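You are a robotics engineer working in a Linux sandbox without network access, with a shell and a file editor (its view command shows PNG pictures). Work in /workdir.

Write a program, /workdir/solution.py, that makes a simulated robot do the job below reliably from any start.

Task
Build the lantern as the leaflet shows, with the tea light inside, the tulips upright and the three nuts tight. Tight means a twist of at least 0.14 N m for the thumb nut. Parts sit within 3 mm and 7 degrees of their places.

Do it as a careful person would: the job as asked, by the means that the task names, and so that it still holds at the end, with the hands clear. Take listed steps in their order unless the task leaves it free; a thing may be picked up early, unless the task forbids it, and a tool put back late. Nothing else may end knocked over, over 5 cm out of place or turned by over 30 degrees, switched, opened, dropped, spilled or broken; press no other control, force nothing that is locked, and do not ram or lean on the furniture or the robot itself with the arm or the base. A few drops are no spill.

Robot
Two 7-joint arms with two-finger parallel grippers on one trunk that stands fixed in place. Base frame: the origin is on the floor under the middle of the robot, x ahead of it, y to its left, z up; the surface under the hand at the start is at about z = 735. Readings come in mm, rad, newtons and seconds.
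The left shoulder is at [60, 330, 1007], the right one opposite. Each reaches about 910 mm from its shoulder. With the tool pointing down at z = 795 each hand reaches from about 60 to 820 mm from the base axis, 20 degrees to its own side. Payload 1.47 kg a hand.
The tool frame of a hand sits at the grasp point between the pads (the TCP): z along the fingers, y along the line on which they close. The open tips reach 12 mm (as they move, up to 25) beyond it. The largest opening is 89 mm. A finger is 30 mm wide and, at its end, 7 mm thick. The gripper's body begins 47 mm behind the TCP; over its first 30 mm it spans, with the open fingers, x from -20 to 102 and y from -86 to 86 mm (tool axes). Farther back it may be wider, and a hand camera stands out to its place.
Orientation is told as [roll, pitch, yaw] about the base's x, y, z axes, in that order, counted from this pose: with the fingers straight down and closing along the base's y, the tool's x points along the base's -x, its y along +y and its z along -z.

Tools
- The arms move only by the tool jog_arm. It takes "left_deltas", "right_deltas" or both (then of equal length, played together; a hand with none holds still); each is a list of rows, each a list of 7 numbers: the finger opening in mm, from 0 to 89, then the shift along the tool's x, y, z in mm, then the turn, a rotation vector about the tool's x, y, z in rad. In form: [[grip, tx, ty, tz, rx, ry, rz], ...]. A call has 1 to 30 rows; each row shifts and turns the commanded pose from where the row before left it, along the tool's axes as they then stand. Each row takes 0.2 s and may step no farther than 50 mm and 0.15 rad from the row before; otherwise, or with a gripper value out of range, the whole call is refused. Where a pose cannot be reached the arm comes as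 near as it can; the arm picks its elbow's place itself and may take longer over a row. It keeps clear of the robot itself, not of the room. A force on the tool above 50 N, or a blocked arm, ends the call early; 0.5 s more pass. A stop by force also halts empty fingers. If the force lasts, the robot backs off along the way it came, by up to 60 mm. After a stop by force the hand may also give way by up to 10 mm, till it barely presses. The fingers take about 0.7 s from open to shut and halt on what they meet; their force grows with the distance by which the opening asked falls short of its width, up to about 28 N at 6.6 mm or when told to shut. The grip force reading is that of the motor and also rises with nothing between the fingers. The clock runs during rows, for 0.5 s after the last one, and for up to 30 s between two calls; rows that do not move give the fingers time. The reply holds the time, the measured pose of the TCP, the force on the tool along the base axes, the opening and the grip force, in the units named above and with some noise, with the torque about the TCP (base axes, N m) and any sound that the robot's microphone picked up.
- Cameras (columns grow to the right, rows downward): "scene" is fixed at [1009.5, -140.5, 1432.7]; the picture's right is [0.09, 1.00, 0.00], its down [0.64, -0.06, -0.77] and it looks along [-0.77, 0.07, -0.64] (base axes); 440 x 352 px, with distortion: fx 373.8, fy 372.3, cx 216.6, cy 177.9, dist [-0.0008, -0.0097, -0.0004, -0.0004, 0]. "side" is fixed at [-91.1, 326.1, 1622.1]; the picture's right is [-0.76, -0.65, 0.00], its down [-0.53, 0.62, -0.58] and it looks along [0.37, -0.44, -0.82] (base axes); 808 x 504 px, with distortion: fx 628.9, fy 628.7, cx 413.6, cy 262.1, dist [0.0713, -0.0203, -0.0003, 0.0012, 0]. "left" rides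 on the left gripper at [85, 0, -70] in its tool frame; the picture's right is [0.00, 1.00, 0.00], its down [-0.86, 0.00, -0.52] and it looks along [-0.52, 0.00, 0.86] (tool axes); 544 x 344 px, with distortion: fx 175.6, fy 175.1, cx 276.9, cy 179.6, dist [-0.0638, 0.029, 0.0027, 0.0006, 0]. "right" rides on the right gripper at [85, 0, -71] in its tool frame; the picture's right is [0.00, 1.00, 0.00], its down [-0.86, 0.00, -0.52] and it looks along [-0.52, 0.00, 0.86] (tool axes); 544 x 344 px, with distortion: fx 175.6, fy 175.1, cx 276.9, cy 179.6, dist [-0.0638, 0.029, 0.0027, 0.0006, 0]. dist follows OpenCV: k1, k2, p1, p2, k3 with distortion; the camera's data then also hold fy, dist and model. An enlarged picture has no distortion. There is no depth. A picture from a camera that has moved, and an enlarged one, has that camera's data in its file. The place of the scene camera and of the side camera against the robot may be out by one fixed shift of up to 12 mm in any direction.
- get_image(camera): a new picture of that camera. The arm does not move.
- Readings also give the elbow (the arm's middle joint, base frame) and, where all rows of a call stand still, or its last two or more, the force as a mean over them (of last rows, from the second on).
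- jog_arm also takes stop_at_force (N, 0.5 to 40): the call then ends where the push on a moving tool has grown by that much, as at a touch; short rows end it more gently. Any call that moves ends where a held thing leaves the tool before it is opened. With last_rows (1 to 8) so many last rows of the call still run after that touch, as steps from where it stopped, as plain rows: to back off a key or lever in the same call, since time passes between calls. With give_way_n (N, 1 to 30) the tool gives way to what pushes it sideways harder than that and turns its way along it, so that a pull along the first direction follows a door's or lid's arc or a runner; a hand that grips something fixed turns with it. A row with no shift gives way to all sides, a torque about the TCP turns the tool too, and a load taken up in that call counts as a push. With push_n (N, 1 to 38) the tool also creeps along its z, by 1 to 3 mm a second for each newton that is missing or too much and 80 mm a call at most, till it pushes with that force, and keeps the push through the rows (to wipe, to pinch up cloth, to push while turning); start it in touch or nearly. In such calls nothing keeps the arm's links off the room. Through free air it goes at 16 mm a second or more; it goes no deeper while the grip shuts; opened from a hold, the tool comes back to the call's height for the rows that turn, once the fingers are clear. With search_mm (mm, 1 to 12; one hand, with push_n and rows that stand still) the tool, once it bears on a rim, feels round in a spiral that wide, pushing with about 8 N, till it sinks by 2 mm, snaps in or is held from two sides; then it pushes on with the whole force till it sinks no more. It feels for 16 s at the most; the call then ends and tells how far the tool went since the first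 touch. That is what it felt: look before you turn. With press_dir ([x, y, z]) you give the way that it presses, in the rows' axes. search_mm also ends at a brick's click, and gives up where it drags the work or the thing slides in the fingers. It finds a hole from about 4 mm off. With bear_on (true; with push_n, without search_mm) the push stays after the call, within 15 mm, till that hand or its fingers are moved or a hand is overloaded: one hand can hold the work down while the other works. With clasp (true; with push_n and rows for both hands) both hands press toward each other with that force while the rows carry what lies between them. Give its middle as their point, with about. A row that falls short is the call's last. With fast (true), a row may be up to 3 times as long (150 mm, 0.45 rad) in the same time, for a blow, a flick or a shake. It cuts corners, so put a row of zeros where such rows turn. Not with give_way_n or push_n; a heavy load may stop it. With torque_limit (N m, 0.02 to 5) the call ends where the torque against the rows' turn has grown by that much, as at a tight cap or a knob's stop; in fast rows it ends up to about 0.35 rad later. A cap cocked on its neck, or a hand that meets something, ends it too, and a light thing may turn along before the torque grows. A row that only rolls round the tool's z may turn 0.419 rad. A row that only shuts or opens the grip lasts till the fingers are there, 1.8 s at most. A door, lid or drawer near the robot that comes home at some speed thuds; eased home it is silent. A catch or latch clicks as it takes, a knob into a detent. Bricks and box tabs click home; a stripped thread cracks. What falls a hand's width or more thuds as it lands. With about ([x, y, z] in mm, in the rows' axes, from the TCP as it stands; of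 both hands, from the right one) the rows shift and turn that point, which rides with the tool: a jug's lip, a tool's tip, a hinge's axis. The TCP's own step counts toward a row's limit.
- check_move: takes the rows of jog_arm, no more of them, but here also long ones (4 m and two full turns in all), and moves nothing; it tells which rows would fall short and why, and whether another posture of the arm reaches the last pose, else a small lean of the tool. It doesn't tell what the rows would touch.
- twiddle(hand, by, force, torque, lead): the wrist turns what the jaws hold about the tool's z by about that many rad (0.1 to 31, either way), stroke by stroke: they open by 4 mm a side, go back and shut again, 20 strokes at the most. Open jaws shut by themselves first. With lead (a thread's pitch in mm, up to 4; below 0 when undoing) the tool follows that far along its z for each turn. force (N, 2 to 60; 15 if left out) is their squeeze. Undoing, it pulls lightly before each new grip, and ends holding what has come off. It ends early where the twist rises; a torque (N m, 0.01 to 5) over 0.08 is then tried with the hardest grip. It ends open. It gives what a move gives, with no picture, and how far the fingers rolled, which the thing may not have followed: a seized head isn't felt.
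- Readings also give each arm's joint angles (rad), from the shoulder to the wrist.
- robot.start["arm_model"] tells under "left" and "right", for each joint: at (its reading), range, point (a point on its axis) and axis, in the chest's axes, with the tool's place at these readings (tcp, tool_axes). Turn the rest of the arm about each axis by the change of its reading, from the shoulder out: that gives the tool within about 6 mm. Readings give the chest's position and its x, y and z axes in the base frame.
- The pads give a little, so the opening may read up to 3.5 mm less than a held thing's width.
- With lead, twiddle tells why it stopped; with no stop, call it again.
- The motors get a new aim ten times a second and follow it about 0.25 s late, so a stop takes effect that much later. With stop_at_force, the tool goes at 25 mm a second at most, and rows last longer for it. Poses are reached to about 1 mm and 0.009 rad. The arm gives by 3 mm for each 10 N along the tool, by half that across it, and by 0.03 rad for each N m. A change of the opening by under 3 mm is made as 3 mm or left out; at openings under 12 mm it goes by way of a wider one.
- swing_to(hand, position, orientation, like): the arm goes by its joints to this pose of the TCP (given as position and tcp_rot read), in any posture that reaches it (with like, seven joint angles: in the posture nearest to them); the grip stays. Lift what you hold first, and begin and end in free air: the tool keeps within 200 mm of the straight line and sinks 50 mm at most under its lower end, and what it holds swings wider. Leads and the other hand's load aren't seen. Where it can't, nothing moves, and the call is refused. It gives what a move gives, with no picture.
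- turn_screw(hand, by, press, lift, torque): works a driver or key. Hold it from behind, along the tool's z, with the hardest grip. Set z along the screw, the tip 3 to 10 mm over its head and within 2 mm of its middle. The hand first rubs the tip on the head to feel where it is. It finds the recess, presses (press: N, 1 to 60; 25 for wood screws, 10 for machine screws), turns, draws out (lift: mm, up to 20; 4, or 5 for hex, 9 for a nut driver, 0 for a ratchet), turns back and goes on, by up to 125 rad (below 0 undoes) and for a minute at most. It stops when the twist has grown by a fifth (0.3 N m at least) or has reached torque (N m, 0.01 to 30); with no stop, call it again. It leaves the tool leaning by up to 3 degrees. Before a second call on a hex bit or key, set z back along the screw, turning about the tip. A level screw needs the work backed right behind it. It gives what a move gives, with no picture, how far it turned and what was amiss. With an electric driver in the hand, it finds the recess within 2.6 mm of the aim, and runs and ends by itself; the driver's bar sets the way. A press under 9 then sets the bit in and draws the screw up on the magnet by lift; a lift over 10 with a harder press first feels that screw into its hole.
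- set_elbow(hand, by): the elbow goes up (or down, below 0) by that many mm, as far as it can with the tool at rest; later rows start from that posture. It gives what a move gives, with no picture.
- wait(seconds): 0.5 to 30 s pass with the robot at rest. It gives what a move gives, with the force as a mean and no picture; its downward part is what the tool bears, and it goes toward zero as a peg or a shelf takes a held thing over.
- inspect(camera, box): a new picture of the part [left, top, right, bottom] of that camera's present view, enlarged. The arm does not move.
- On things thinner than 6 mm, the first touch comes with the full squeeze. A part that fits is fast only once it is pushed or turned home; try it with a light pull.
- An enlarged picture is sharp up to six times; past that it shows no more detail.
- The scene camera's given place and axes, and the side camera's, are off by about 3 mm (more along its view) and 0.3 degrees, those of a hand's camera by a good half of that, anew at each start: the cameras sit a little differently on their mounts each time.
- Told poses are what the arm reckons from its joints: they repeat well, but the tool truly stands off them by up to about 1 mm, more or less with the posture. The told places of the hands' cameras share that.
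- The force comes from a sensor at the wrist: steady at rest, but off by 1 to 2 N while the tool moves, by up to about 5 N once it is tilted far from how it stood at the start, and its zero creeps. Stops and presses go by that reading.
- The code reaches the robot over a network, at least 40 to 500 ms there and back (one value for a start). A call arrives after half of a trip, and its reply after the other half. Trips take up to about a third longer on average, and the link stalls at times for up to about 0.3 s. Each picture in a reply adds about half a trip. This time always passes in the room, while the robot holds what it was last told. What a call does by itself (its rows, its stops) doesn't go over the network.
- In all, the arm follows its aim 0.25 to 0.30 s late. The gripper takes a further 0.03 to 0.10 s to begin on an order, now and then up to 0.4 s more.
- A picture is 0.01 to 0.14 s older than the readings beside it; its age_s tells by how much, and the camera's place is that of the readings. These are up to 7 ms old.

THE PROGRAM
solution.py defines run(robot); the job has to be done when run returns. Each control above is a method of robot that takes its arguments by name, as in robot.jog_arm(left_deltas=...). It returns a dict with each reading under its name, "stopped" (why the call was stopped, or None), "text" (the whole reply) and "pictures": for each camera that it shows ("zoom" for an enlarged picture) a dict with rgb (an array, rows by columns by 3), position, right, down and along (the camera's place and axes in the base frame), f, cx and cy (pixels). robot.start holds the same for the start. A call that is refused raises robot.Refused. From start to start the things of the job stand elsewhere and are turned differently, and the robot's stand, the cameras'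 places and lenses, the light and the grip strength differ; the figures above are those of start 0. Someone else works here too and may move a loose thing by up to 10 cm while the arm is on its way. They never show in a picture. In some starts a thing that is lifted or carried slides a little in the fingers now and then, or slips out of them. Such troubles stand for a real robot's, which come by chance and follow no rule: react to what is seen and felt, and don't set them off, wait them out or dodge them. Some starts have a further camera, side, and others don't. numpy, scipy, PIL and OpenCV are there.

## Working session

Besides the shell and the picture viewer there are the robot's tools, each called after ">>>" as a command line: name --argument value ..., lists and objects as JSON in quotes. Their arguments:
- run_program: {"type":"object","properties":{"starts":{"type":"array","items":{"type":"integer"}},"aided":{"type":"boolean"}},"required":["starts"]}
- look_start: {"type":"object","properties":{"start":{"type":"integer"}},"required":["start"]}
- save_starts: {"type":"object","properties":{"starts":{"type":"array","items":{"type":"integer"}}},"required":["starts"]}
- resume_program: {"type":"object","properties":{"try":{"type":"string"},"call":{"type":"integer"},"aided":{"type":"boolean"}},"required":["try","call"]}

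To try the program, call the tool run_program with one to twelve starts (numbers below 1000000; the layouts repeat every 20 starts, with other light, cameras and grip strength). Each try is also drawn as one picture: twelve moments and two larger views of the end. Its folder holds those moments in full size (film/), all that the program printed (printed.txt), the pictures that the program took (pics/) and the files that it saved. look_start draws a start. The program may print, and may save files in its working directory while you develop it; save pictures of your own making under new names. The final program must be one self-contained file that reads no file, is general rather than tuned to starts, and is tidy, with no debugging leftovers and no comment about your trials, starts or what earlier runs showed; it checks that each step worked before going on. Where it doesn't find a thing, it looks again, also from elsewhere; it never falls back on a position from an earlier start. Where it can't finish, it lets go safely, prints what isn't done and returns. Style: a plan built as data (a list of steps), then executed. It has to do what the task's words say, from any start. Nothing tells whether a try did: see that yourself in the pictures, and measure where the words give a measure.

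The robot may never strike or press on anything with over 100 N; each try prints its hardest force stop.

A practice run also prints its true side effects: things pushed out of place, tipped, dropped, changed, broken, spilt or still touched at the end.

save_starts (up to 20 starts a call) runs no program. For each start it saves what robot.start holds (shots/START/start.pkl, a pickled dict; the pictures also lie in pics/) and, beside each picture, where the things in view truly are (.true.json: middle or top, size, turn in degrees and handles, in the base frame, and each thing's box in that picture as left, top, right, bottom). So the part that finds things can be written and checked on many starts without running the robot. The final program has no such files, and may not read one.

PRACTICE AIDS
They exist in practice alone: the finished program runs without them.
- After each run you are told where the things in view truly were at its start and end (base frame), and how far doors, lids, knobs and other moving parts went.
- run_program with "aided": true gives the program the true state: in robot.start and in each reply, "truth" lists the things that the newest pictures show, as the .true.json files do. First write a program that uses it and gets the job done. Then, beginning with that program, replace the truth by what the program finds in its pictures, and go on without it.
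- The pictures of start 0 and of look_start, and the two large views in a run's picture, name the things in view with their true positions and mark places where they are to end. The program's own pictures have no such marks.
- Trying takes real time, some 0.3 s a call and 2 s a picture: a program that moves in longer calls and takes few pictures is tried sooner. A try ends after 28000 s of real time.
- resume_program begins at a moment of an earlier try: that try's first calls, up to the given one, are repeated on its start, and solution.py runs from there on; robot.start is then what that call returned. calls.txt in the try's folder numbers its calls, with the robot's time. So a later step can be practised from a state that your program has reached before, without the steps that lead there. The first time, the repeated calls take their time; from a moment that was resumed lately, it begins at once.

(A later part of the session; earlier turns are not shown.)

```bash
cd /workdir && cat src/00_head.py src/10_parts.py src/20_vision.py
```

```text
"""Builds the tulip lantern of the leaflet with a two-armed robot.

Parts are found by colour, measured by fitting their edges in the hand
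cameras' pictures, and set in place by touch.  Lengths are in mm, poses are
4 x 4 matrices in the base frame, and a part's frame sits under its middle.
"""
from dataclasses import dataclass, field
from typing import Callable

import cv2
import numpy as np
from numpy.lib.stride_tricks import sliding_window_view
from scipy.ndimage import gaussian_filter1d
from scipy.optimize import least_squares
from scipy.spatial.transform import Rotation


class Trouble(Exception):
    """An attempt went wrong; the step may be tried again."""


class Dropped(Trouble):
    """The part has left the fingers."""


# ---------------------------------------------------------------- geometry

X, Y, Z = np.eye(3)
FINGERS_DOWN = np.diag([-1.0, 1.0, -1.0, 1.0])


def unit(v):
    return v / np.maximum(np.linalg.norm(v, axis=-1, keepdims=True), 1e-9)


def shift(*v):
    pose = np.eye(4)
    pose[:3, 3] = np.hstack(v)
    return pose


def twist(vector):
    pose = np.eye(4)
    pose[:3, :3] = Rotation.from_rotvec(vector).as_matrix()
    return pose


def turn(axis, degrees):
    return twist(unit(np.asarray(axis, float)) * np.radians(degrees))


def attitude(pose):
    return shift(-pose[:3, 3]) @ pose


def inverse(pose):
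    return np.linalg.inv(pose)


def apply(pose, points):
    return np.asarray(points, float) @ pose[:3, :3].T + pose[:3, 3]


def raised(pose, height):
    return shift(0, 0, height) @ pose


def about(point, rotation):
    return shift(point) @ rotation @ shift(-np.asarray(point, float))


def rotation_vector(pose):
    return Rotation.from_matrix(pose[:3, :3]).as_rotvec()


def distance(a, b):
    return float(np.linalg.norm(np.asarray(a, float) - b))


def angle(a, b):
    return float(np.degrees(np.arccos(np.clip(unit(a) @ unit(b), -1, 1))))


def heading(v):
    return float(np.degrees(np.arctan2(v[1], v[0])))


def direction(degrees):
    return turn(Z, degrees)[:3, 0]


def wrap(degrees, period=360):
    return (degrees + period / 2) % period - period / 2


def align(a, b):
    """The shortest rotation that takes direction a to direction b."""
    return turn(np.cross(a, b) + 1e-8 * X, angle(a, b))


def pointing(yaw, lean=0.0):
    """Tool attitude with the fingers down; a positive lean lifts the camera."""
    return turn(Z, yaw) @ turn(Y, lean) @ FINGERS_DOWN


# ------------------------------------------------------- the robot's sizes

WIDE_OPEN = 89.0
ELBOW_TUCK = 25.0
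EDGE_CONTRAST = 2.0
FIT_NOISE = 0.03


def fingertip(opening):
    """How far the finger tips reach beyond the TCP; they swing on 55 mm links."""
    return np.sqrt(55.0 ** 2 - (opening / 2 - 8.5) ** 2) - 30.0


def gripper_boxes(opening):
    """Boxes (low, high) in the tool's frame: fingers, body and, last, the camera."""
    pad, tip = opening / 2, fingertip(opening)
    finger = [((-16, pad, tip - 22), (16, pad + 10, tip)),
              ((-16, pad, tip - 42), (16, pad + 17, tip - 22)),
              ((-13, pad + 4, -47), (13, pad + 42, tip - 42))]
    boxes = [np.sort(np.array(box, float) * [1, side, 1], 0) for box in finger for side in (1, -1)]
    return boxes + [np.array([(-22.0, -60, -77), (22, 60, -47)]),
                    np.array([(-60.0, -70, -220), (45, 70, -77)]),
                    np.array([(20.0, -25, -130), (104, 25, -47)])]


# ------------------------------------------------------------ edge models

def polygon(sides, first=0.0):
    return np.array([direction(first + 360 * k / sides)[:2] for k in range(sides)])


def rectangle(length, width):
    return np.array([(1, -1), (1, 1), (-1, 1), (-1, -1)]) * [length / 2, width / 2]


CIRCLE, HEXAGON = polygon(40), polygon(6)


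def lathe(profile, section=CIRCLE):
    """Edge samples of a body whose section is scaled along a (scale, z) profile.

    The profile has the body on its left, and its two ends only give the faces
    next to the first and last rim.  A row holds a point, its piece of edge,
    the normals of the faces that meet there, and 1 if they meet sharply.
    """
    rims = np.array([[(*(scale * corner), z) for corner in section] for scale, z in profile])
    sides = np.pad(np.roll(section, -1, 0) - section, [(0, 0), (0, 1)])
    faces = unit(np.cross(sides, np.diff(rims, axis=0)))
    lines = [(rims[k, j - 1], rims[k, j], faces[k - 1, j - 1], faces[k, j - 1])
             for k in range(1, len(rims) - 1) for j in range(len(section))]
    lines += [(rims[k, j], rims[k + 1, j], faces[k, j - 1], faces[k, j])
              for k in range(1, len(rims) - 2) for j in range(len(section))]
    rows = []
    for a, b, first, second in lines:
        count = int(np.ceil(distance(a, b) / 2.0)) if first @ second < 0.99999 else 0
        rows += [np.r_[a + (b - a) * (k + 0.5) / count, (b - a) / count, first, second,
                       first @ second < 0.9] for k in range(count)]
    return np.array(rows)


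def rim(scale, z, section=CIRCLE):
    """The outline of a face that looks up, or of a hole in it."""
    edges = lathe([(scale, z - 1), (scale, z), (0, z)], section)
    edges[:, 6:9] = Z
    return edges


def block(scale, low, high, section=CIRCLE):
    return lathe([(0, low), (scale, low), (scale, high), (0, high)], section)


def placed(pose, edges):
    vectors = edges[:, 3:12].reshape(-1, 3, 3) @ pose[:3, :3].T
    return np.hstack([apply(pose, edges[:, :3]), vectors.reshape(-1, 9), edges[:, 12:]])


def around(edges, radius, angles=range(0, 360, 60)):
    return np.vstack([placed(turn(Z, a) @ shift(radius, 0, 0), edges) for a in angles])


def both_ends(edges, height):
    return np.vstack([edges, placed(about([0, 0, height / 2], turn(X, 180)), edges)])


# ------------------------------------------------------------------ vision

class View:
    """One picture with its camera; hand cameras also know the fingers in it."""

    def __init__(self, picture, tool=None, opening=None, mount=np.eye(4)):
        self.rgb = np.asarray(picture["rgb"], np.float32)
        self.focal = np.array([picture["f"], picture.get("fy", picture["f"])])
        self.middle = np.array([picture["cx"], picture["cy"]]) - 0.5
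        self.lens = np.asarray(picture.get("dist", np.zeros(5)), float)
        axes = np.column_stack([picture[k] for k in ("right", "down", "along")])
        self.told = shift(picture["position"]) @ twist(rotation_vector(axes))
        self.pose = self.told @ mount
        self.tool, self.opening = tool, opening

    @property
    def eye(self):
        return self.pose[:3, 3]

    def project(self, points):
        p = (np.asarray(points, float) - self.eye) @ self.pose[:3, :3]
        x, y = np.moveaxis(p[..., :2] / np.maximum(p[..., 2:], 1.0), -1, 0)
        k1, k2, p1, p2, k3 = self.lens
        r2 = np.minimum(x * x + y * y, 9.0)
        radial = 1 + r2 * (k1 + r2 * (k2 + r2 * k3))
        bent = np.stack([x * radial + 2 * p1 * x * y + p2 * (r2 + 2 * x * x),
                         y * radial + 2 * p2 * x * y + p1 * (r2 + 2 * y * y)], -1)
        return bent * self.focal + self.middle

    def on_level(self, pixel, z):
        """Where the ray through a pixel meets the height z."""
        seen = ((np.asarray(pixel, float) - self.middle) / self.focal).reshape(1, 1, 2)
        ray = self.pose[:3, :3] @ np.append(cv2.undistortPoints(seen, np.eye(3), self.lens), 1)
        return self.eye + ray * (z - self.eye[2]) / ray[2]

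    def pixels_per_mm(self, point):
        return self.focal[0] / max((point - self.eye) @ self.pose[:3, 2], 1.0)

    def shows(self, points):
        """Which points lie in the picture and not behind the gripper."""
        uv = self.project(points)
        shown = np.all((uv > 3) & (uv < np.array(self.rgb.shape[1::-1]) - 4), -1)
        if self.tool is not None:
            eye = apply(inverse(self.tool), self.eye)
            rays = apply(inverse(self.tool), points) - eye + 1e-9
            for low, high in gripper_boxes(self.opening)[:-1]:
                a, b = (low - eye) / rays, (high - eye) / rays
                enter, leave = np.minimum(a, b).max(-1), np.maximum(a, b).min(-1)
                shown &= (enter > leave) | (enter > 1) | (leave < 0)
        return shown

    def sample(self, uv):
        uv = np.asarray(uv, np.float32)
        return cv2.remap(self.rgb, uv[..., 0], uv[..., 1], cv2.INTER_LINEAR,
                         borderMode=cv2.BORDER_REPLICATE)

    def outline(self, edges, pose, count):
        """Evenly spread points on the visible edges, their pixels and normals."""
        rays = apply(inverse(pose), self.eye) - edges[:, 0:3]
        first, second = ((edges[:, k:k + 3] * rays).sum(1) > 0 for k in (6, 9))
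        edges = edges[np.where(edges[:, 12] > 0, first | second, first ^ second)]
        edges = edges[self.shows(apply(pose, edges[:, 0:3]))]
        points = apply(pose, edges[:, 0:3])
        uv = self.project(points)
        along = self.project(points + edges[:, 3:6] @ pose[:3, :3].T) - uv
        if len(points) > count:
            run = np.cumsum(np.linalg.norm(along, axis=1))
            pick = np.searchsorted(run, (np.arange(count) + 0.5) * run[-1] / count)
            points, uv, along = points[pick], uv[pick], along[pick]
        return points, uv, unit(along[:, ::-1] * [1, -1])

    def edge_offsets(self, uv, normals, reach):
        """How far along each normal the picture has an edge, and how clearly."""
        span = int(reach) + 4
        steps = np.arange(-span, span + 1)
        lines = uv[:, None] + steps[:, None] * normals[:, None]
        along = (normals[:, ::-1] * [1, -1])[:, None]
        strips = np.array([self.sample(lines + k * along) for k in (-2, -1, 0, 1, 2)])
        across = np.linalg.norm(gaussian_filter1d(strips.mean(0), 1.0, 1, order=1), axis=2)
        slant = np.linalg.norm(gaussian_filter1d(strips[3:].mean(0) - strips[:2].mean(0), 1.0, 1),
                               axis=2) / 3
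        left, mid, right = across[:, :-2], across[:, 1:-1], across[:, 2:]
        steps = steps[1:-1]
        peak = (mid >= left) & (mid > right) & (np.abs(steps) <= reach)
        strength = np.maximum(mid - slant[:, 1:-1], 0) * peak
        best = np.argmax(np.sqrt(strength) * np.exp(-(steps / reach) ** 2), 1)
        a, b, c, strength = (v[np.arange(len(uv)), best] for v in (left, mid, right, strength))
        fine = np.clip(0.5 * (a - c) / np.minimum(a - 2 * b + c, -1e-6), -0.5, 0.5)
        return steps[best] + fine, strength ** 2 / (strength ** 2 + EDGE_CONTRAST ** 2)

    def edge_field(self, scale):
        """Edge directions (doubled angles) of the picture shrunk by a scale."""
        small = cv2.resize(self.rgb, None, fx=scale, fy=scale, interpolation=cv2.INTER_AREA)
        small = cv2.GaussianBlur(small, (0, 0), 0.7)
        gx, gy = (cv2.Scharr(small, cv2.CV_32F, k, 1 - k) / 32 for k in (1, 0))
        xx, yy, xy = (gx * gx).sum(2), (gy * gy).sum(2), (gx * gy).sum(2)
        energy = 0.5 * (xx + yy + cv2.dilate(xx + yy, np.ones((3, 3))))
        return np.stack([xx - yy, 2 * xy]) / (energy + (1.5 * EDGE_CONTRAST) ** 2)


def sweep(view, edges, poses, middle, reach, grain):
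    """Slides each pose over the picture; gives (score, moved pose), best first."""
    centres = [apply(pose, middle) for pose in poses]
    density = view.pixels_per_mm(np.mean(centres, 0))
    scale = min(1.0, 1 / (density * grain))
    span = max(1, int(reach * density * scale))
    padded = np.pad(view.edge_field(scale), [(0, 0), (span, span + 2), (span, span + 2)])
    windows = sliding_window_view(padded, (2 * span + 1, 2 * span + 1), (1, 2))
    found = []
    for pose, centre in zip(poses, centres):
        _, uv, n = view.outline(edges, pose, 160)
        if len(uv) < 20:
            continue
        u, v = np.rint((uv + 0.5) * scale - 0.5).astype(int).T
        doubled = np.float32([n[:, 0] ** 2 - n[:, 1] ** 2, 2 * n[:, 0] * n[:, 1]])
        scores = np.tensordot(doubled, windows[:, v, u], 2) / len(uv)
        row, column = np.unravel_index(scores.argmax(), scores.shape)
        pixel = view.project(centre) + np.array([column - span, row - span]) / scale
        found.append((float(scores.max()), shift(view.on_level(pixel, centre[2]) - centre) @ pose))
    return sorted(found, key=lambda item: -item[0])


def edge_equations(view, edges, pose, reach):
    """Per edge point: place, direction and size of its misfit (mm), and weight."""
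    points, uv, normals = view.outline(edges, pose, 400)
    if len(points) < 10:
        return np.zeros((0, 3)), np.zeros((0, 3)), np.zeros(0), np.zeros(0)
    slope = np.stack([((view.project(points + 0.1 * axis) - uv) * normals).sum(1) / 0.1
                      for axis in (X, Y, Z)], 1)
    density = np.linalg.norm(slope, axis=1)
    reach = max(2.0, reach * np.median(density))
    offsets, clarity = view.edge_offsets(uv, normals, reach)
    weights = clarity / (1 + (2.5 * offsets / reach) ** 2) ** 2
    return points, unit(slope), offsets / density, weights / len(points)


def refine(views, edges, pose, middle, freedom, axes=np.eye(4), reach=2.0):
    """Fits a pose to the edges in the views; gives (share of edges met, pose).

    freedom tells how far the pose may well be off, along (mm) and about
    (degrees) the given axes.
    """
    sigma = np.r_[freedom[:3], np.radians(freedom[3:])]
    frame, moved, score = axes[:3, :3], np.zeros(6), 0.0
    for window in np.geomspace(reach, 0.5, 8).tolist() + [0.5] * 3:
        centre = apply(pose, middle)
        normal, pull, score = np.diag(sigma ** -2), -moved / sigma ** 2, 0.0
        for view in views:
            points, ways, misfit, weights = edge_equations(view, edges, pose, window)
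            rows = np.hstack([ways @ frame, np.cross(points - centre, ways) @ frame])
            weighted = rows.T * weights / FIT_NOISE ** 2
            normal, pull = normal + weighted @ rows, pull + weighted @ misfit
            score += weights.sum() / len(views)
        step = np.linalg.solve(normal, pull)
        moved += step
        pose = shift(frame @ step[:3]) @ about(centre, twist(frame @ step[3:])) @ pose
    return score, pose


def fit_mount(views, edges, poses):
    """The camera's error on its mount, from views of one thing that stood still."""
    sigma = np.r_[[50.0] * 3, 0.003, 0.003, 1.0, [1.5] * 3, [0.003] * 3]
    jitter = np.diag(np.r_[[0.15] * 3, [0.0005] * 3] ** 2)
    centre = poses[0][:3, 3]
    normal, pull = np.diag(sigma ** -2), np.zeros(12)
    for view, pose in zip(views, poses):
        points, ways, _, weights = edge_equations(view, edges, pose, 0.5)
        rows = np.hstack([ways, np.cross(points - centre, ways)])
        trust = inverse(inverse(rows.T * weights @ rows) * (3 * FIT_NOISE) ** 2 + jitter)
        frame = view.pose[:3, :3]
        lever = np.cross(frame.T, centre - view.eye).T
        model = np.hstack([np.eye(6), -np.block([[frame, lever], [0 * frame, frame]])])
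        seen = np.r_[pose[:3, 3] - centre, rotation_vector(pose @ inverse(poses[0]))]
        normal, pull = normal + model.T @ trust @ model, pull + model.T @ trust @ seen
    best = np.linalg.solve(normal, pull)
    pose = shift(best[:3]) @ about(centre, twist(best[3:6])) @ poses[0]
    return shift(best[6:9]) @ twist(best[9:]), pose
```

```bash
cd /workdir && cat src/30_hand.py dev/rec.py dev/off.py dev/t1.py dev/build.sh dev/py
```

```text
# ------------------------------------------------------------------- hands

class Hand:
    """One arm with its gripper and camera."""

    def __init__(self, robot, name):
        self.robot, self.name = robot, name
        self.side = 1 if name == "left" else -1
        self.yaw = 180 - 90 * self.side
        self.model = {k: np.array(v) for k, v in robot.start["arm_model"][name].items()}
        self.chest = shift(robot.start["chest position"])
        self.shoulder = apply(self.chest, self.model["point"][0])
        self.mount = np.eye(4)
        self.load = None
        self.reading = robot.start
        self.aim, self.grip = self.pose, min(self.opening, WIDE_OPEN)
        self.wide = View(robot.get_image(camera=name)["pictures"][name])
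        self.camera = inverse(self.pose) @ self.wide.told

    @property
    def pose(self):
        rotation = Rotation.from_euler("xyz", self.reading[self.name + "_tcp_rot"])
        position = self.reading[self.name + "_position"]
        return shift(position) @ twist(rotation.as_rotvec()) @ FINGERS_DOWN

    @property
    def opening(self):
        return float(self.reading[self.name + "_width"])

    @property
    def force(self):
        return np.array(self.reading[self.name + "_force"], float)

    def note(self, reply):
        """Takes in a reply, and follows the robot where it has reset its aim."""
        self.reading = reply
        error = inverse(self.aim) @ self.pose
        if (reply["stopped"] or np.linalg.norm(error[:3, 3]) > 4
                or np.linalg.norm(rotation_vector(error)) > 0.03):
            self.aim = self.pose
        if self.load is not None and self.opening < self.load - min(6.0, 0.6 * self.load):
            self.load = None
            raise Dropped("it slipped out of the fingers")
        return reply["stopped"]

    def forward(self, joints):
        """The tool's pose and the elbow's place at the given joint angles."""
        model, chain = self.model, [self.chest]
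        for point, axis, change in zip(model["point"], unit(model["axis"]), joints - model["at"]):
            chain.append(chain[-1] @ about(point, twist(axis * change)))
        tool = shift(model["tcp"])
        tool[:3, :3] = model["tool_axes"].T
        return chain[-1] @ tool, apply(chain[3], model["point"][3])

    def posture(self, pose):
        """Joint angles for a pose with the elbow up and tucked in, or None."""
        def errors(joints):
            tool, elbow = self.forward(joints)
            jut = max(0.0, self.side * (elbow[1] - self.shoulder[1]) + ELBOW_TUCK)
            return np.r_[tool[:3, 3] - pose[:3, 3], 100 * rotation_vector(tool @ inverse(pose)),
                         0.05 * jut, 0.5 * joints[2]]

        low, high = self.model["range"].T + [[0.12], [-0.12]]
        bearing = heading(pose[:3, 3] - self.shoulder)
        roll = wrap(heading(pose[:3, 1]) + 90 - bearing)
        first = [-self.side * np.radians(bearing), 0.0, 0.0, 2.0, 0.0, 1.2, np.radians(roll)]
        first[6] *= self.side
        fit = least_squares(errors, np.clip(first, low + 0.01, high - 0.01), bounds=(low, high),
                            max_nfev=40, ftol=1e-4)
        return fit.x if np.linalg.norm(fit.fun[:6]) < 1.0 else None

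    def swing(self, pose):
        """Goes by the joints, which also puts the elbow back where it belongs."""
        joints = self.posture(pose)
        if joints is None:
            raise Trouble("the place is out of reach")
        angles = Rotation.from_matrix((pose @ FINGERS_DOWN)[:3, :3]).as_euler("xyz")
        try:
            reply = self.robot.swing_to(hand=self.name, position=pose[:3, 3].tolist(),
                                        orientation=angles.tolist(), like=joints.tolist())
        except self.robot.Refused as refusal:
            raise Trouble(f"the arm cannot swing there ({refusal})") from None
        self.aim = pose
        if self.note(reply):
            raise Trouble(reply["stopped"])

    def rows_to(self, pose, pace):
        step = inverse(self.aim) @ pose
        spin = rotation_vector(step)
        count = int(np.ceil(max(np.linalg.norm(step[:3, 3]) / pace, np.linalg.norm(spin) / 0.13, 1)))
        rows = [[self.grip, *(step[:3, 3] @ twist(spin * k / count)[:3, :3] / count), *spin / count]
                for k in range(count)]
        self.aim = pose
        return rows

    def still(self, count):
        return [[self.grip, 0, 0, 0, 0, 0, 0]] * count

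    def jog(self, rows, **options):
        """Plays rows; tells why they were stopped, or None."""
        for first in range(0, len(rows), 30):
            deltas = {self.name + "_deltas": np.array(rows[first:first + 30], float).tolist()}
            if self.note(self.robot.jog_arm(**deltas, **options)):
                return self.reading["stopped"]
        return None

    def move(self, *poses, pace=40.0):
        """Goes through free air along straight lines."""
        stopped = self.jog([row for pose in poses for row in self.rows_to(pose, pace) + self.still(1)])
        if stopped or distance(self.pose[:3, 3], poses[-1][:3, 3]) > 5:
            raise Trouble(stopped or "the arm fell short")

    def feel(self, pose, force, pace=1.0):
        """Goes toward a pose until it touches something; tells whether it did."""
        return bool(self.jog(self.rows_to(pose, pace), stop_at_force=force))

        self.grip = float(np.clip(opening, 0, WIDE_OPEN))
        self.jog(self.still(2))

    def look(self, point=None, radius=None):
        """A picture: the whole view, or enlarged on a ball round a point."""
        if point is None:
            reply, camera = self.robot.get_image(camera=self.name), self.name
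        else:
            self.wide.pose = self.pose @ self.camera
            ray = unit(point - self.wide.eye)
            across = unit(np.cross(self.wide.pose[:3, 1], ray))
            rim = radius * np.array([across, np.cross(ray, across)])
            uv = self.wide.project(point + np.vstack([rim, -rim]))
            size = np.array(self.wide.rgb.shape[1::-1], float)
            half = size / 2 * np.clip((np.ptp(uv, axis=0) / size).max(), 1 / 6, 0.9)
            centre = np.clip((uv.min(0) + uv.max(0)) / 2, half, size - half)
            box = [int(v) for v in np.r_[centre - half, centre + half]]
            reply, camera = self.robot.inspect(camera=self.name, box=box), "zoom"
        if self.name + "_position" in reply:
            self.note(reply)
        return View(reply["pictures"][camera], self.pose, self.opening, self.mount)

    def viewpoint(self, point, stance, slant, away):
        """The tool pose that has a point so far from the camera, so far off the tool's z."""
        ray = turn(Y, -slant)[:3, 2]
        return shift(point) @ stance @ shift(-self.camera[:3, 3] - away * ray)




# ---- dev recorder
import pickle as _pk
class _Rec:
    def __init__(s,robot): s.r=robot; s.start=robot.start; s.Refused=robot.Refused; s.log=[('start',{},robot.start)]
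    def __getattr__(s,n):
        f=getattr(s.r,n)
        def g(**kw):
            try: r=f(**kw)
            except s.Refused as e:
                s.log.append((n,kw,str(e))); print('REFUSED',n,e); raise
            s.log.append((n,kw,r))
            for k in r:
                if 'leant' in k or 'sound' in k or 'heard' in k: print('   !! call',len(s.log)-1,k,r[k])
            return r
        return g
_run=run
def run(robot):
    R=_Rec(robot); globals()['_R']=R
    try: _run(R)
    finally:
        for n,kw,r in R.log:
            if isinstance(r,dict):
                for p in r.get('pictures',{}).values():
                    if p['rgb'].ndim==3: p['rgb']=cv2.imencode('.png',p['rgb'])[1].ravel()
        _pk.dump(R.log,open('log.pkl','wb'))
import sys,pickle,json,glob,time; sys.path.insert(0,'/workdir/dev')
import sol
from sol import *
from vis import save,gam
np.set_printoptions(suppress=True,linewidth=200,precision=2)
def loadlog(run):
    L=pickle.load(open(f'/workdir/runs/{run}/log.pkl','rb'))
    for n,kw,r in L:
        if isinstance(r,dict):
            for p in r.get('pictures',{}).values():
                if p['rgb'].ndim==1: p['rgb']=cv2.imdecode(p['rgb'],1)
    return L
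def toolpose(r,n):
    return shift(r[n+'_position'])@twist(Rotation.from_euler('xyz',r[n+'_tcp_rot']).as_rotvec())@FINGERS_DOWN
def views(L,mounts={}):
    V={};last=L[0][2]
    for i,(n,kw,r) in enumerate(L):
        if not isinstance(r,dict): continue
        if 'left_position' in r: last=r
        if n in('inspect','get_image'):
            c=kw['camera'];p=list(r['pictures'].values())[0]
            V[i]=View(p,toolpose(last,c),last[c+'_width'],mounts.get(c,np.eye(4))) if c in('left','right') else View(p)
            V[i].cam=c
    return V
def draw(v,edges,pose,crop=True,n=400,g=0.6,size=400):
    im=gam(v.rgb,g);P,uv,nn=v.outline(edges,pose,n)
    if len(P)==0: return cv2.resize(im,(size,size*346//544))
    o=np.zeros(2);s=size/544
    if crop:
        lo,hi=uv.min(0),uv.max(0);c=(lo+hi)/2;h=(hi-lo).max()/2*1.15+4;o=c-h;s=size/(2*h)
        im=cv2.warpAffine(im,np.array([[s,0,-o[0]*s],[0,s,-o[1]*s]]),(size,size),flags=cv2.INTER_CUBIC)
    else: im=cv2.warpAffine(im,np.array([[s,0,0],[0,s,0]]),(size,int(346*s)),flags=cv2.INTER_CUBIC)
    for u in (uv-o)*s:
        x,y=np.rint(u).astype(int)
        if 0<=y<im.shape[0] and 0<=x<im.shape[1]: im[y,x]=(255,0,255)
    return im
def pp(T):
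    return f"{T[:3,3]} up{T[:2,2]*1000} yaw{heading(T[:3,0]):.2f}"
def flat(v,T,half,s,grid=0,g=.6):
    n=int(2*half*s);q=(np.arange(n)-(n-1)/2)/s
    A,B=np.meshgrid(q,q,indexing='ij');im=gam(v.sample(v.project(apply(T,np.stack([A,B,0*A],-1)))),g)
    if grid:
        o=im.copy()
        for k in range(-int(half/grid),int(half/grid)+1):
            j=int(round((n-1)/2+k*grid*s));col=(255,0,0) if k%5==0 else (0,255,255)
            cv2.line(o,(j,0),(j,n),col);cv2.line(o,(0,j),(n,j),col)
        im=cv2.addWeighted(im,.8,o,.2,0)
    return im
def rzmap(vs,poses,rs,zs,section=None,near=0):
    """edge energy for rims of scale r at height z"""
    sec=CIRCLE if section is None else section
    a,b=sec,np.roll(sec,-1,0);k=max(1,120//len(sec));f=((np.arange(k)+.5)/k)[:,None,None]
    q=(a+(b-a)*f).reshape(-1,2);t=np.tile(unit(b-a),(k,1));M=0
    R,Zz=np.meshgrid(rs,zs)
    for v,T in zip(vs,poses):
        g=cv2.GaussianBlur(v.rgb,(0,0),.7);gx,gy=(cv2.Scharr(g,cv2.CV_32F,k,1-k)/32 for k in(1,0))
        P=apply(T,np.concatenate([R.reshape(-1,1,1)*q,np.broadcast_to(Zz.reshape(-1,1,1),(R.size,len(q),1))],-1))
        uv=v.project(P);d=unit(v.project(P+np.pad(t,[(0,0),(0,1)])@T[:3,:3].T*.1)-uv);uv=uv.astype(np.float32)
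        sx,sy=(cv2.remap(m,uv[...,0],uv[...,1],cv2.INTER_LINEAR) for m in(gx,gy))
        e=np.linalg.norm(sx*d[...,1:]-sy*d[...,:1],axis=2)-np.linalg.norm(sx*d[...,:1]+sy*d[...,1:],axis=2)
        M=M+np.sqrt(np.sqrt(np.maximum(e,0)).mean(1)).reshape(R.shape)
    return M/len(vs)
def peaks(M,rs,zs,n=8):
    from scipy.ndimage import maximum_filter
    i,j=np.nonzero(M==maximum_filter(M,7));o=np.argsort(-M[i,j])[:n]
    return ' '.join(f"(r{rs[j[k]]:.1f} z{zs[i[k]]:.1f} {M[i[k],j[k]]:.2f})" for k in o)
def bundle(fn,par,groups,its=10,reach=1.0,fitmount=True,psig=1.0,tilt=1e-4,verbose=True,zsig=50):
    """groups: list of dict(views, pose, mount). par: dict name->value"""
    from scipy.spatial import cKDTree
    names=list(par);x=np.array([par[k] for k in names],float);x0=x.copy();n=len(x)
    for w in np.geomspace(reach,.35,its):
        E=fn(**dict(zip(names,x)));tree=cKDTree(E[:,:3])
        D=[]
        for k in range(n):
            for eps in(1e-6,-1e-6):
                F=fn(**dict(zip(names,x+eps*np.eye(n)[k])))
                if F.shape==E.shape: break
            D.append((F[:,:3]-E[:,:3])/eps if F.shape==E.shape else 0*E[:,:3])
        D=np.array(D).reshape(n,len(E),3)
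        N=n+12*len(groups);H=np.zeros((N,N));b=np.zeros(N);H[:n,:n]=np.eye(n)/psig**2;b[:n]=(x0-x)/psig**2;sc=[]
        for gi,g in enumerate(groups):
            o=n+12*gi;sg=np.r_[50,50,zsig,tilt,tilt,1,[1.5 if fitmount else 1e-5]*3,[.003 if fitmount else 1e-8]*3]
            H[o:o+12,o:o+12]+=np.diag(sg**-2.)
            if fitmount: b[o+6:o+12]-=np.r_[g['mount'][:3,3],rotation_vector(g['mount'])]/sg[6:]**2
            T=g['pose']
            for v in g['views']:
                v.pose=v.told@g['mount'];P,W,m,wt=edge_equations(v,E,T,w);sc.append(wt.sum())
                if not len(P): continue
                idx=tree.query(apply(inverse(T),P))[1];J=np.zeros((len(P),N))
                J[:,:n]=np.einsum('kij,ij->ik',D[:,idx],W@T[:3,:3]);J[:,o:o+3]=W;J[:,o+3:o+6]=np.cross(P-T[:3,3],W)
                J[:,o+6:o+9]=-W@v.pose[:3,:3];J[:,o+9:o+12]=-np.cross(P-v.eye,W)@v.pose[:3,:3]
                H+=J.T*wt@J/.05**2;b+=J.T*wt@m/.05**2
        d=np.linalg.solve(H,b);x+=d[:n]
        for gi,g in enumerate(groups):
            e=d[n+12*gi:];g['pose']=shift(e[:3])@about(g['pose'][:3,3],twist(e[3:6]))@g['pose'];g['mount']=g['mount']@shift(e[6:9])@twist(e[9:12])
    if verbose:
        print({k:round(float(v),2) for k,v in zip(names,x)},'score',np.array(sc))
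        for g in groups: print('  ',pp(g['pose']),'mount',g['mount'][:3,3],rotation_vector(g['mount'])*1000)
    return dict(zip(names,x))
def run(robot):
    np.set_printoptions(suppress=True,linewidth=250,precision=1,floatmode='fixed',sign='+')
    L,R=Hand(robot,'left'),Hand(robot,'right')
    T={}
    for t in robot.start['truth']: T.setdefault(t['name'],[]).append(np.array(t['centre']))
    P=sorted(T['corner post'],key=lambda p:p[0]);B=np.array([P[0][0]+140,P[0][1]-130,747])
    out=open('out.txt','w')
    R.swing(shift(330,-330,1050)@pointing(270))
    def go(h,p,yaw,lean,sl,d,rad,sw=False):
        V=h.viewpoint(p,pointing(yaw,lean),sl,d)
        if h.posture(V) is None: print('no reach',p,yaw);return
        (h.swing if sw else h.move)(V);h.jog(h.still(4));return h.look(p,rad)
    for h in (L,R):
        s=h.side
        for c,rad in ([(P[2]+[0,0,42],15)] if h is L else [(T['top ring'][0],80)])+[(B+[0,-62,102],8)]:
            go(h,c,h.yaw,0,10,260,rad,True)
            for a in ((0,0,0,140),(0,0,28,170),(0,30,15,170),(0,-20,18,220),(90,0,15,150),(180,0,15,150),(90,0,15,280)):
                go(h,c,h.yaw+a[0]*s,*a[1:],rad)
        for k in range(6):
            c=B+62*direction(30+60*k)+[0,0,102+14.5*(k%2)]
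            go(h,c,h.yaw,0,0,140,8);go(h,c,h.yaw,0,28,180,8)
        if h is L:
            for k in range(6):
                G=shift(B+62*direction(30+60*k)+[0,0,200])@pointing(90)
                h.move(raised(G,20));h.move(G);e=[h.pose[:3,3]-G[:3,3]]
                for j in range(4): h.note(robot.wait(seconds=.5));e.append(h.pose[:3,3]-G[:3,3])
                print('wait',*e,file=out);e=[]
                for j in range(6):
                    h.jog(h.rows_to(shift(G[:3,3]-h.pose[:3,3])@h.aim,10)+h.still(3));e.append(h.pose[:3,3]-G[:3,3])
                print('  corr',*e,file=out);e=[]
                for j in range(5):
                    G=raised(G,-3);h.jog(h.rows_to(raised(h.aim,-3),1));e.append(h.pose[:3,3]-G[:3,3])
                print('  down',*e,file=out)
            h.swing(shift(400,B[1]+380,1130)@pointing(90))
#!/bin/bash
cd /workdir; cat src/*.py "$@" > solution.py; cat src/*.py > dev/sol.py; python3 -c "import ast;ast.parse(open('solution.py').read())"
#!/bin/bash
cd /workdir; OMP_NUM_THREADS=1 OPENBLAS_NUM_THREADS=1 PYTHONPATH=/workdir/dev:$PYTHONPATH exec python3 "$@"
```

View /workdir/start0/pics/000_side.png

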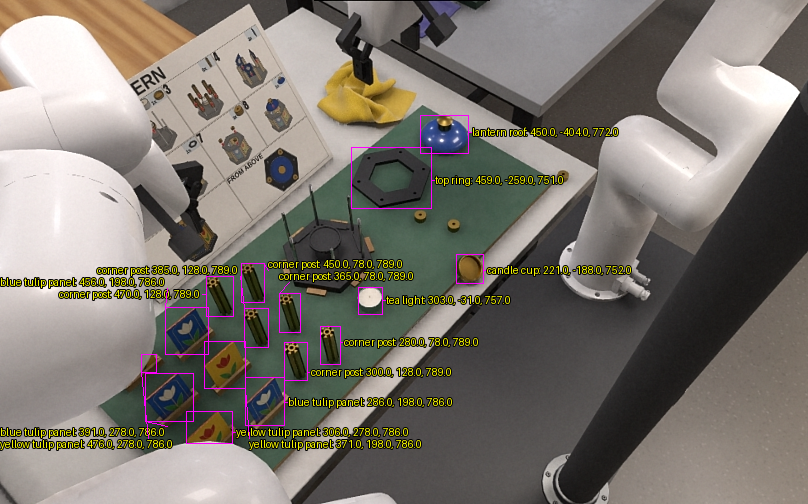

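```bash
cd /workdir && ls runs runs/004_start1/pics runs/003_start1/pics runs/008_start10 && cat dev/mont.py dev/vis.py && cat shots/0/pics/000_scene.true.json | head -80
```

```text
runs:
002_start0
003_start1
004_start1
005_start0
006_start4
007_start0
007_start7
008_start10

runs/003_start1/pics:
000_left.json
000_left.png
000_right.json
000_right.png
000_scene.json
000_scene.png
000_side.json
000_side.png
002_right.json
002_right.png
003_zoom.json
003_zoom.png
004_zoom.json
004_zoom.png
005_zoom.json
005_zoom.png
006_zoom.json
006_zoom.png
007_zoom.json
007_zoom.png
008_zoom.json
008_zoom.png
009_zoom.json
009_zoom.png
010_zoom.json
010_zoom.png
011_zoom.json
011_zoom.png
012_zoom.json
012_zoom.png
013_zoom.json
013_zoom.png
014_zoom.json
014_zoom.png

runs/004_start1/pics:
000_left.json
000_left.png
000_right.json
000_right.png
000_scene.json
000_scene.png
000_side.json
000_side.png
003_zoom.json
003_zoom.png
005_zoom.json
005_zoom.png
006_zoom.json
006_zoom.png
007_zoom.json
007_zoom.png
008_zoom.json
008_zoom.png
009_zoom.json
009_zoom.png
010_zoom.json
010_zoom.png
012_left.json
012_left.png
013_zoom.json
013_zoom.png
014_zoom.json
014_zoom.png
015_zoom.json
015_zoom.png
016_zoom.json
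016_zoom.png
017_zoom.json
017_zoom.png
020_left.json
020_left.png
021_zoom.json
021_zoom.png
023_left.json
023_left.png
024_zoom.json
024_zoom.png
025_zoom.json
025_zoom.png
026_zoom.json
026_zoom.png
030_right.json
030_right.png
031_zoom.json
031_zoom.png
032_zoom.json
032_zoom.png
033_zoom.json
033_zoom.png

runs/008_start10:
calls.txt
film
film.png
log.pkl
out.txt
pics
printed.txt
solution.py
import sys
from PIL import Image
# usage: mont.py out cols rot scale files...
out,cols,rot,sc=sys.argv[1],int(sys.argv[2]),int(sys.argv[3]),float(sys.argv[4])
ims=[Image.open(f).convert('RGB').rotate(rot,expand=True) for f in sys.argv[5:]]
ims=[i.resize((int(i.width*sc),int(i.height*sc)),Image.LANCZOS) for i in ims]
w=max(i.width for i in ims);h=max(i.height for i in ims)
W=Image.new('RGB',(w*cols,h*((len(ims)+cols-1)//cols)))
for k,i in enumerate(ims): W.paste(i,((k%cols)*w,(k//cols)*h))
W.save(out)
import json,numpy as np,cv2
from PIL import Image
import sys; sys.path.insert(0,'/workdir/dev')
from lib0 import project
def load(f):
    f=f.replace('.png','');c=json.load(open(f+'.json'))
    for k in('position','right','down','along'): c[k]=np.array(c[k])
    if 'dist' in c: c['dist']=np.array(c['dist'],float)
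    c['rgb']=np.array(Image.open(f+'.png').convert('RGB'));return c
def ray(c,uv):
    uv=np.array(uv,float).reshape(-1,1,2)
    K=np.array([[c['f'],0,c['cx']],[0,c.get('fy',c['f']),c['cy']],[0,0,1]])
    xy=cv2.undistortPoints(uv,K,c.get('dist')).reshape(-1,2)
    d=xy[:,:1]*c['right']+xy[:,1:]*c['down']+c['along'];return d/np.linalg.norm(d,axis=1,keepdims=True)
def onz(c,uv,z):
    d=ray(c,uv);return c['position']+d*((z-c['position'][2])/d[:,2:])
def tri(obs):
    A=0;b=0
    for c,uv in obs:
        d=ray(c,uv)[0];M=np.eye(3)-np.outer(d,d);A=A+M;b=b+M@c['position']
    p=np.linalg.solve(A,b);return p,[float(np.linalg.norm(project(c,p)[0]-uv).round(1)) for c,uv in obs]
def rect(c,ctr,half,s,grid=0):
    n=int(2*half*s);g=(np.arange(n)-(n-1)/2)/s
    X,Y=np.meshgrid(g+ctr[0],g+ctr[1],indexing='ij')
    uv=project(c,np.stack([X.ravel(),Y.ravel(),np.full(X.size,ctr[2])],1)).astype(np.float32).reshape(n,n,2)
    im=cv2.remap(c['rgb'],uv[...,0],uv[...,1],cv2.INTER_CUBIC)
    if grid:
        o=im.copy()
        for k in np.arange(-int(half/grid),int(half/grid)+1):
            q=int(round((n-1)/2+k*grid*s));col=(255,0,0) if k%5==0 else (0,255,255)
            cv2.line(o,(q,0),(q,n),col);cv2.line(o,(0,q),(n,q),col)
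        im=cv2.addWeighted(im,.75,o,.25,0)
    return im
def save(f,ims,cols=None):
    if not isinstance(ims,list): ims=[ims]
    cols=cols or len(ims);h=max(i.shape[0] for i in ims);w=max(i.shape[1] for i in ims)
    W=np.zeros((h*((len(ims)+cols-1)//cols),w*cols,3),np.uint8)
    for k,i in enumerate(ims):
        if i.ndim==2: i=np.dstack([i]*3)
        W[k//cols*h:k//cols*h+i.shape[0],k%cols*w:k%cols*w+i.shape[1]]=i
    Image.fromarray(W).save(f)
def gam(im,g=0.5): return (255*(im/255.)**g).astype(np.uint8)
{"time_s": 0.0, "things": [{"name": "candle cup", "centre": [221.0, -188.0, 752.0], "size": [46.0, 46.0, 12.0], "yaw": -177.0, "tilt": 32, "foot_top_z": [734.0, 770.0], "box": [164, 185, 181, 193]}, {"name": "tea light", "centre": [303.0, -31.0, 757.0], "size": [38.0, 38.0, 20.0], "yaw": -139.0, "tilt": 0, "foot_top_z": [747.0, 767.0], "box": [226, 197, 240, 211]}, {"name": "corner post", "centre": [280.0, 78.0, 789.0], "size": [19.0, 19.0, 84.0], "yaw": -90.0, "tilt": 0, "foot_top_z": [747.0, 831.0], "box": [268, 172, 279, 201]}, {"name": "corner post", "centre": [300.0, 128.0, 789.0], "size": [19.0, 19.0, 84.0], "yaw": -90.0, "tilt": 0, "foot_top_z": [747.0, 831.0], "box": [289, 175, 300, 205]}, {"name": "corner post", "centre": [365.0, 78.0, 789.0], "size": [19.0, 19.0, 84.0], "yaw": -90.0, "tilt": 0, "foot_top_z": [747.0, 831.0], "box": [276, 194, 287, 224]}, {"name": "corner post", "centre": [385.0, 128.0, 789.0], "size": [19.0, 19.0, 84.0], "yaw": -90.0, "tilt": 0, "foot_top_z": [747.0, 831.0], "box": [297, 198, 310, 229]}, {"name": "corner post", "centre": [450.0, 78.0, 789.0], "size": [19.0, 19.0, 84.0], "yaw": -90.0, "tilt": 0, "foot_top_z": [747.0, 831.0], "box": [283, 220, 296, 251]}, {"name": "corner post", "centre": [470.0, 128.0, 789.0], "size": [19.0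, 19.0, 84.0], "yaw": -90.0, "tilt": 0, "foot_top_z": [747.0, 831.0], "box": [306, 225, 321, 256]}, {"name": "blue tulip panel", "centre": [286.0, 198.0, 786.0], "size": [51.0, 2.0, 79.0], "yaw": -90.0, "tilt": 2, "foot_top_z": [747.0, 826.0], "box": [308, 174, 332, 194]}, {"name": "yellow tulip panel", "centre": [306.0, 278.0, 786.0], "size": [51.0, 2.0, 79.0], "yaw": -90.0, "tilt": 2, "foot_top_z": [747.0, 826.0], "box": [340, 177, 365, 197]}, {"name": "blue tulip panel", "centre": [391.0, 278.0, 786.0], "size": [51.0, 2.0, 79.0], "yaw": -90.0, "tilt": 2, "foot_top_z": [747.0, 826.0], "box": [351, 200, 379, 220]}, {"name": "yellow tulip panel", "centre": [371.0, 198.0, 786.0], "size": [51.0, 2.0, 79.0], "yaw": -90.0, "tilt": 2, "foot_top_z": [747.0, 826.0], "box": [318, 196, 343, 217]}, {"name": "blue tulip panel", "centre": [456.0, 198.0, 786.0], "size": [51.0, 2.0, 79.0], "yaw": -90.0, "tilt": 2, "foot_top_z": [747.0, 826.0], "box": [328, 222, 357, 243]}, {"name": "yellow tulip panel", "centre": [476.0, 278.0, 786.0], "size": [51.0, 2.0, 79.0], "yaw": -90.0, "tilt": 2, "foot_top_z": [747.0, 826.0], "box": [365, 226, 396, 247]}, {"name": "top ring", "centre": [459.0, -259.0, 751.0], "size": [148.0, 131.0, 8.0], "yaw": -5.0, "tilt": 0, "foot_top_z": [747.0, 755.0], "box": [108, 234, 172, 290]}, {"name": "lantern roof", "centre": [450.0, -404.0, 772.0], "size": [94.0, 94.0, 51.0], "yaw": -103.0, "tilt": 0, "foot_top_z": [747.0, 798.0], "box": [54, 244, 97, 279]}]}
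```

```bash
cd /workdir && python3 dev/mont.py /tmp/m.png 4 180 0.9 runs/004_start1/pics/003_zoom.png runs/004_start1/pics/00[5-9]_zoom.png runs/004_start1/pics/010_zoom.png; python3 dev/mont.py /tmp/m2.png 4 180 0.9 runs/003_start1/pics/0*_zoom.png
```

```text
(no output)
```

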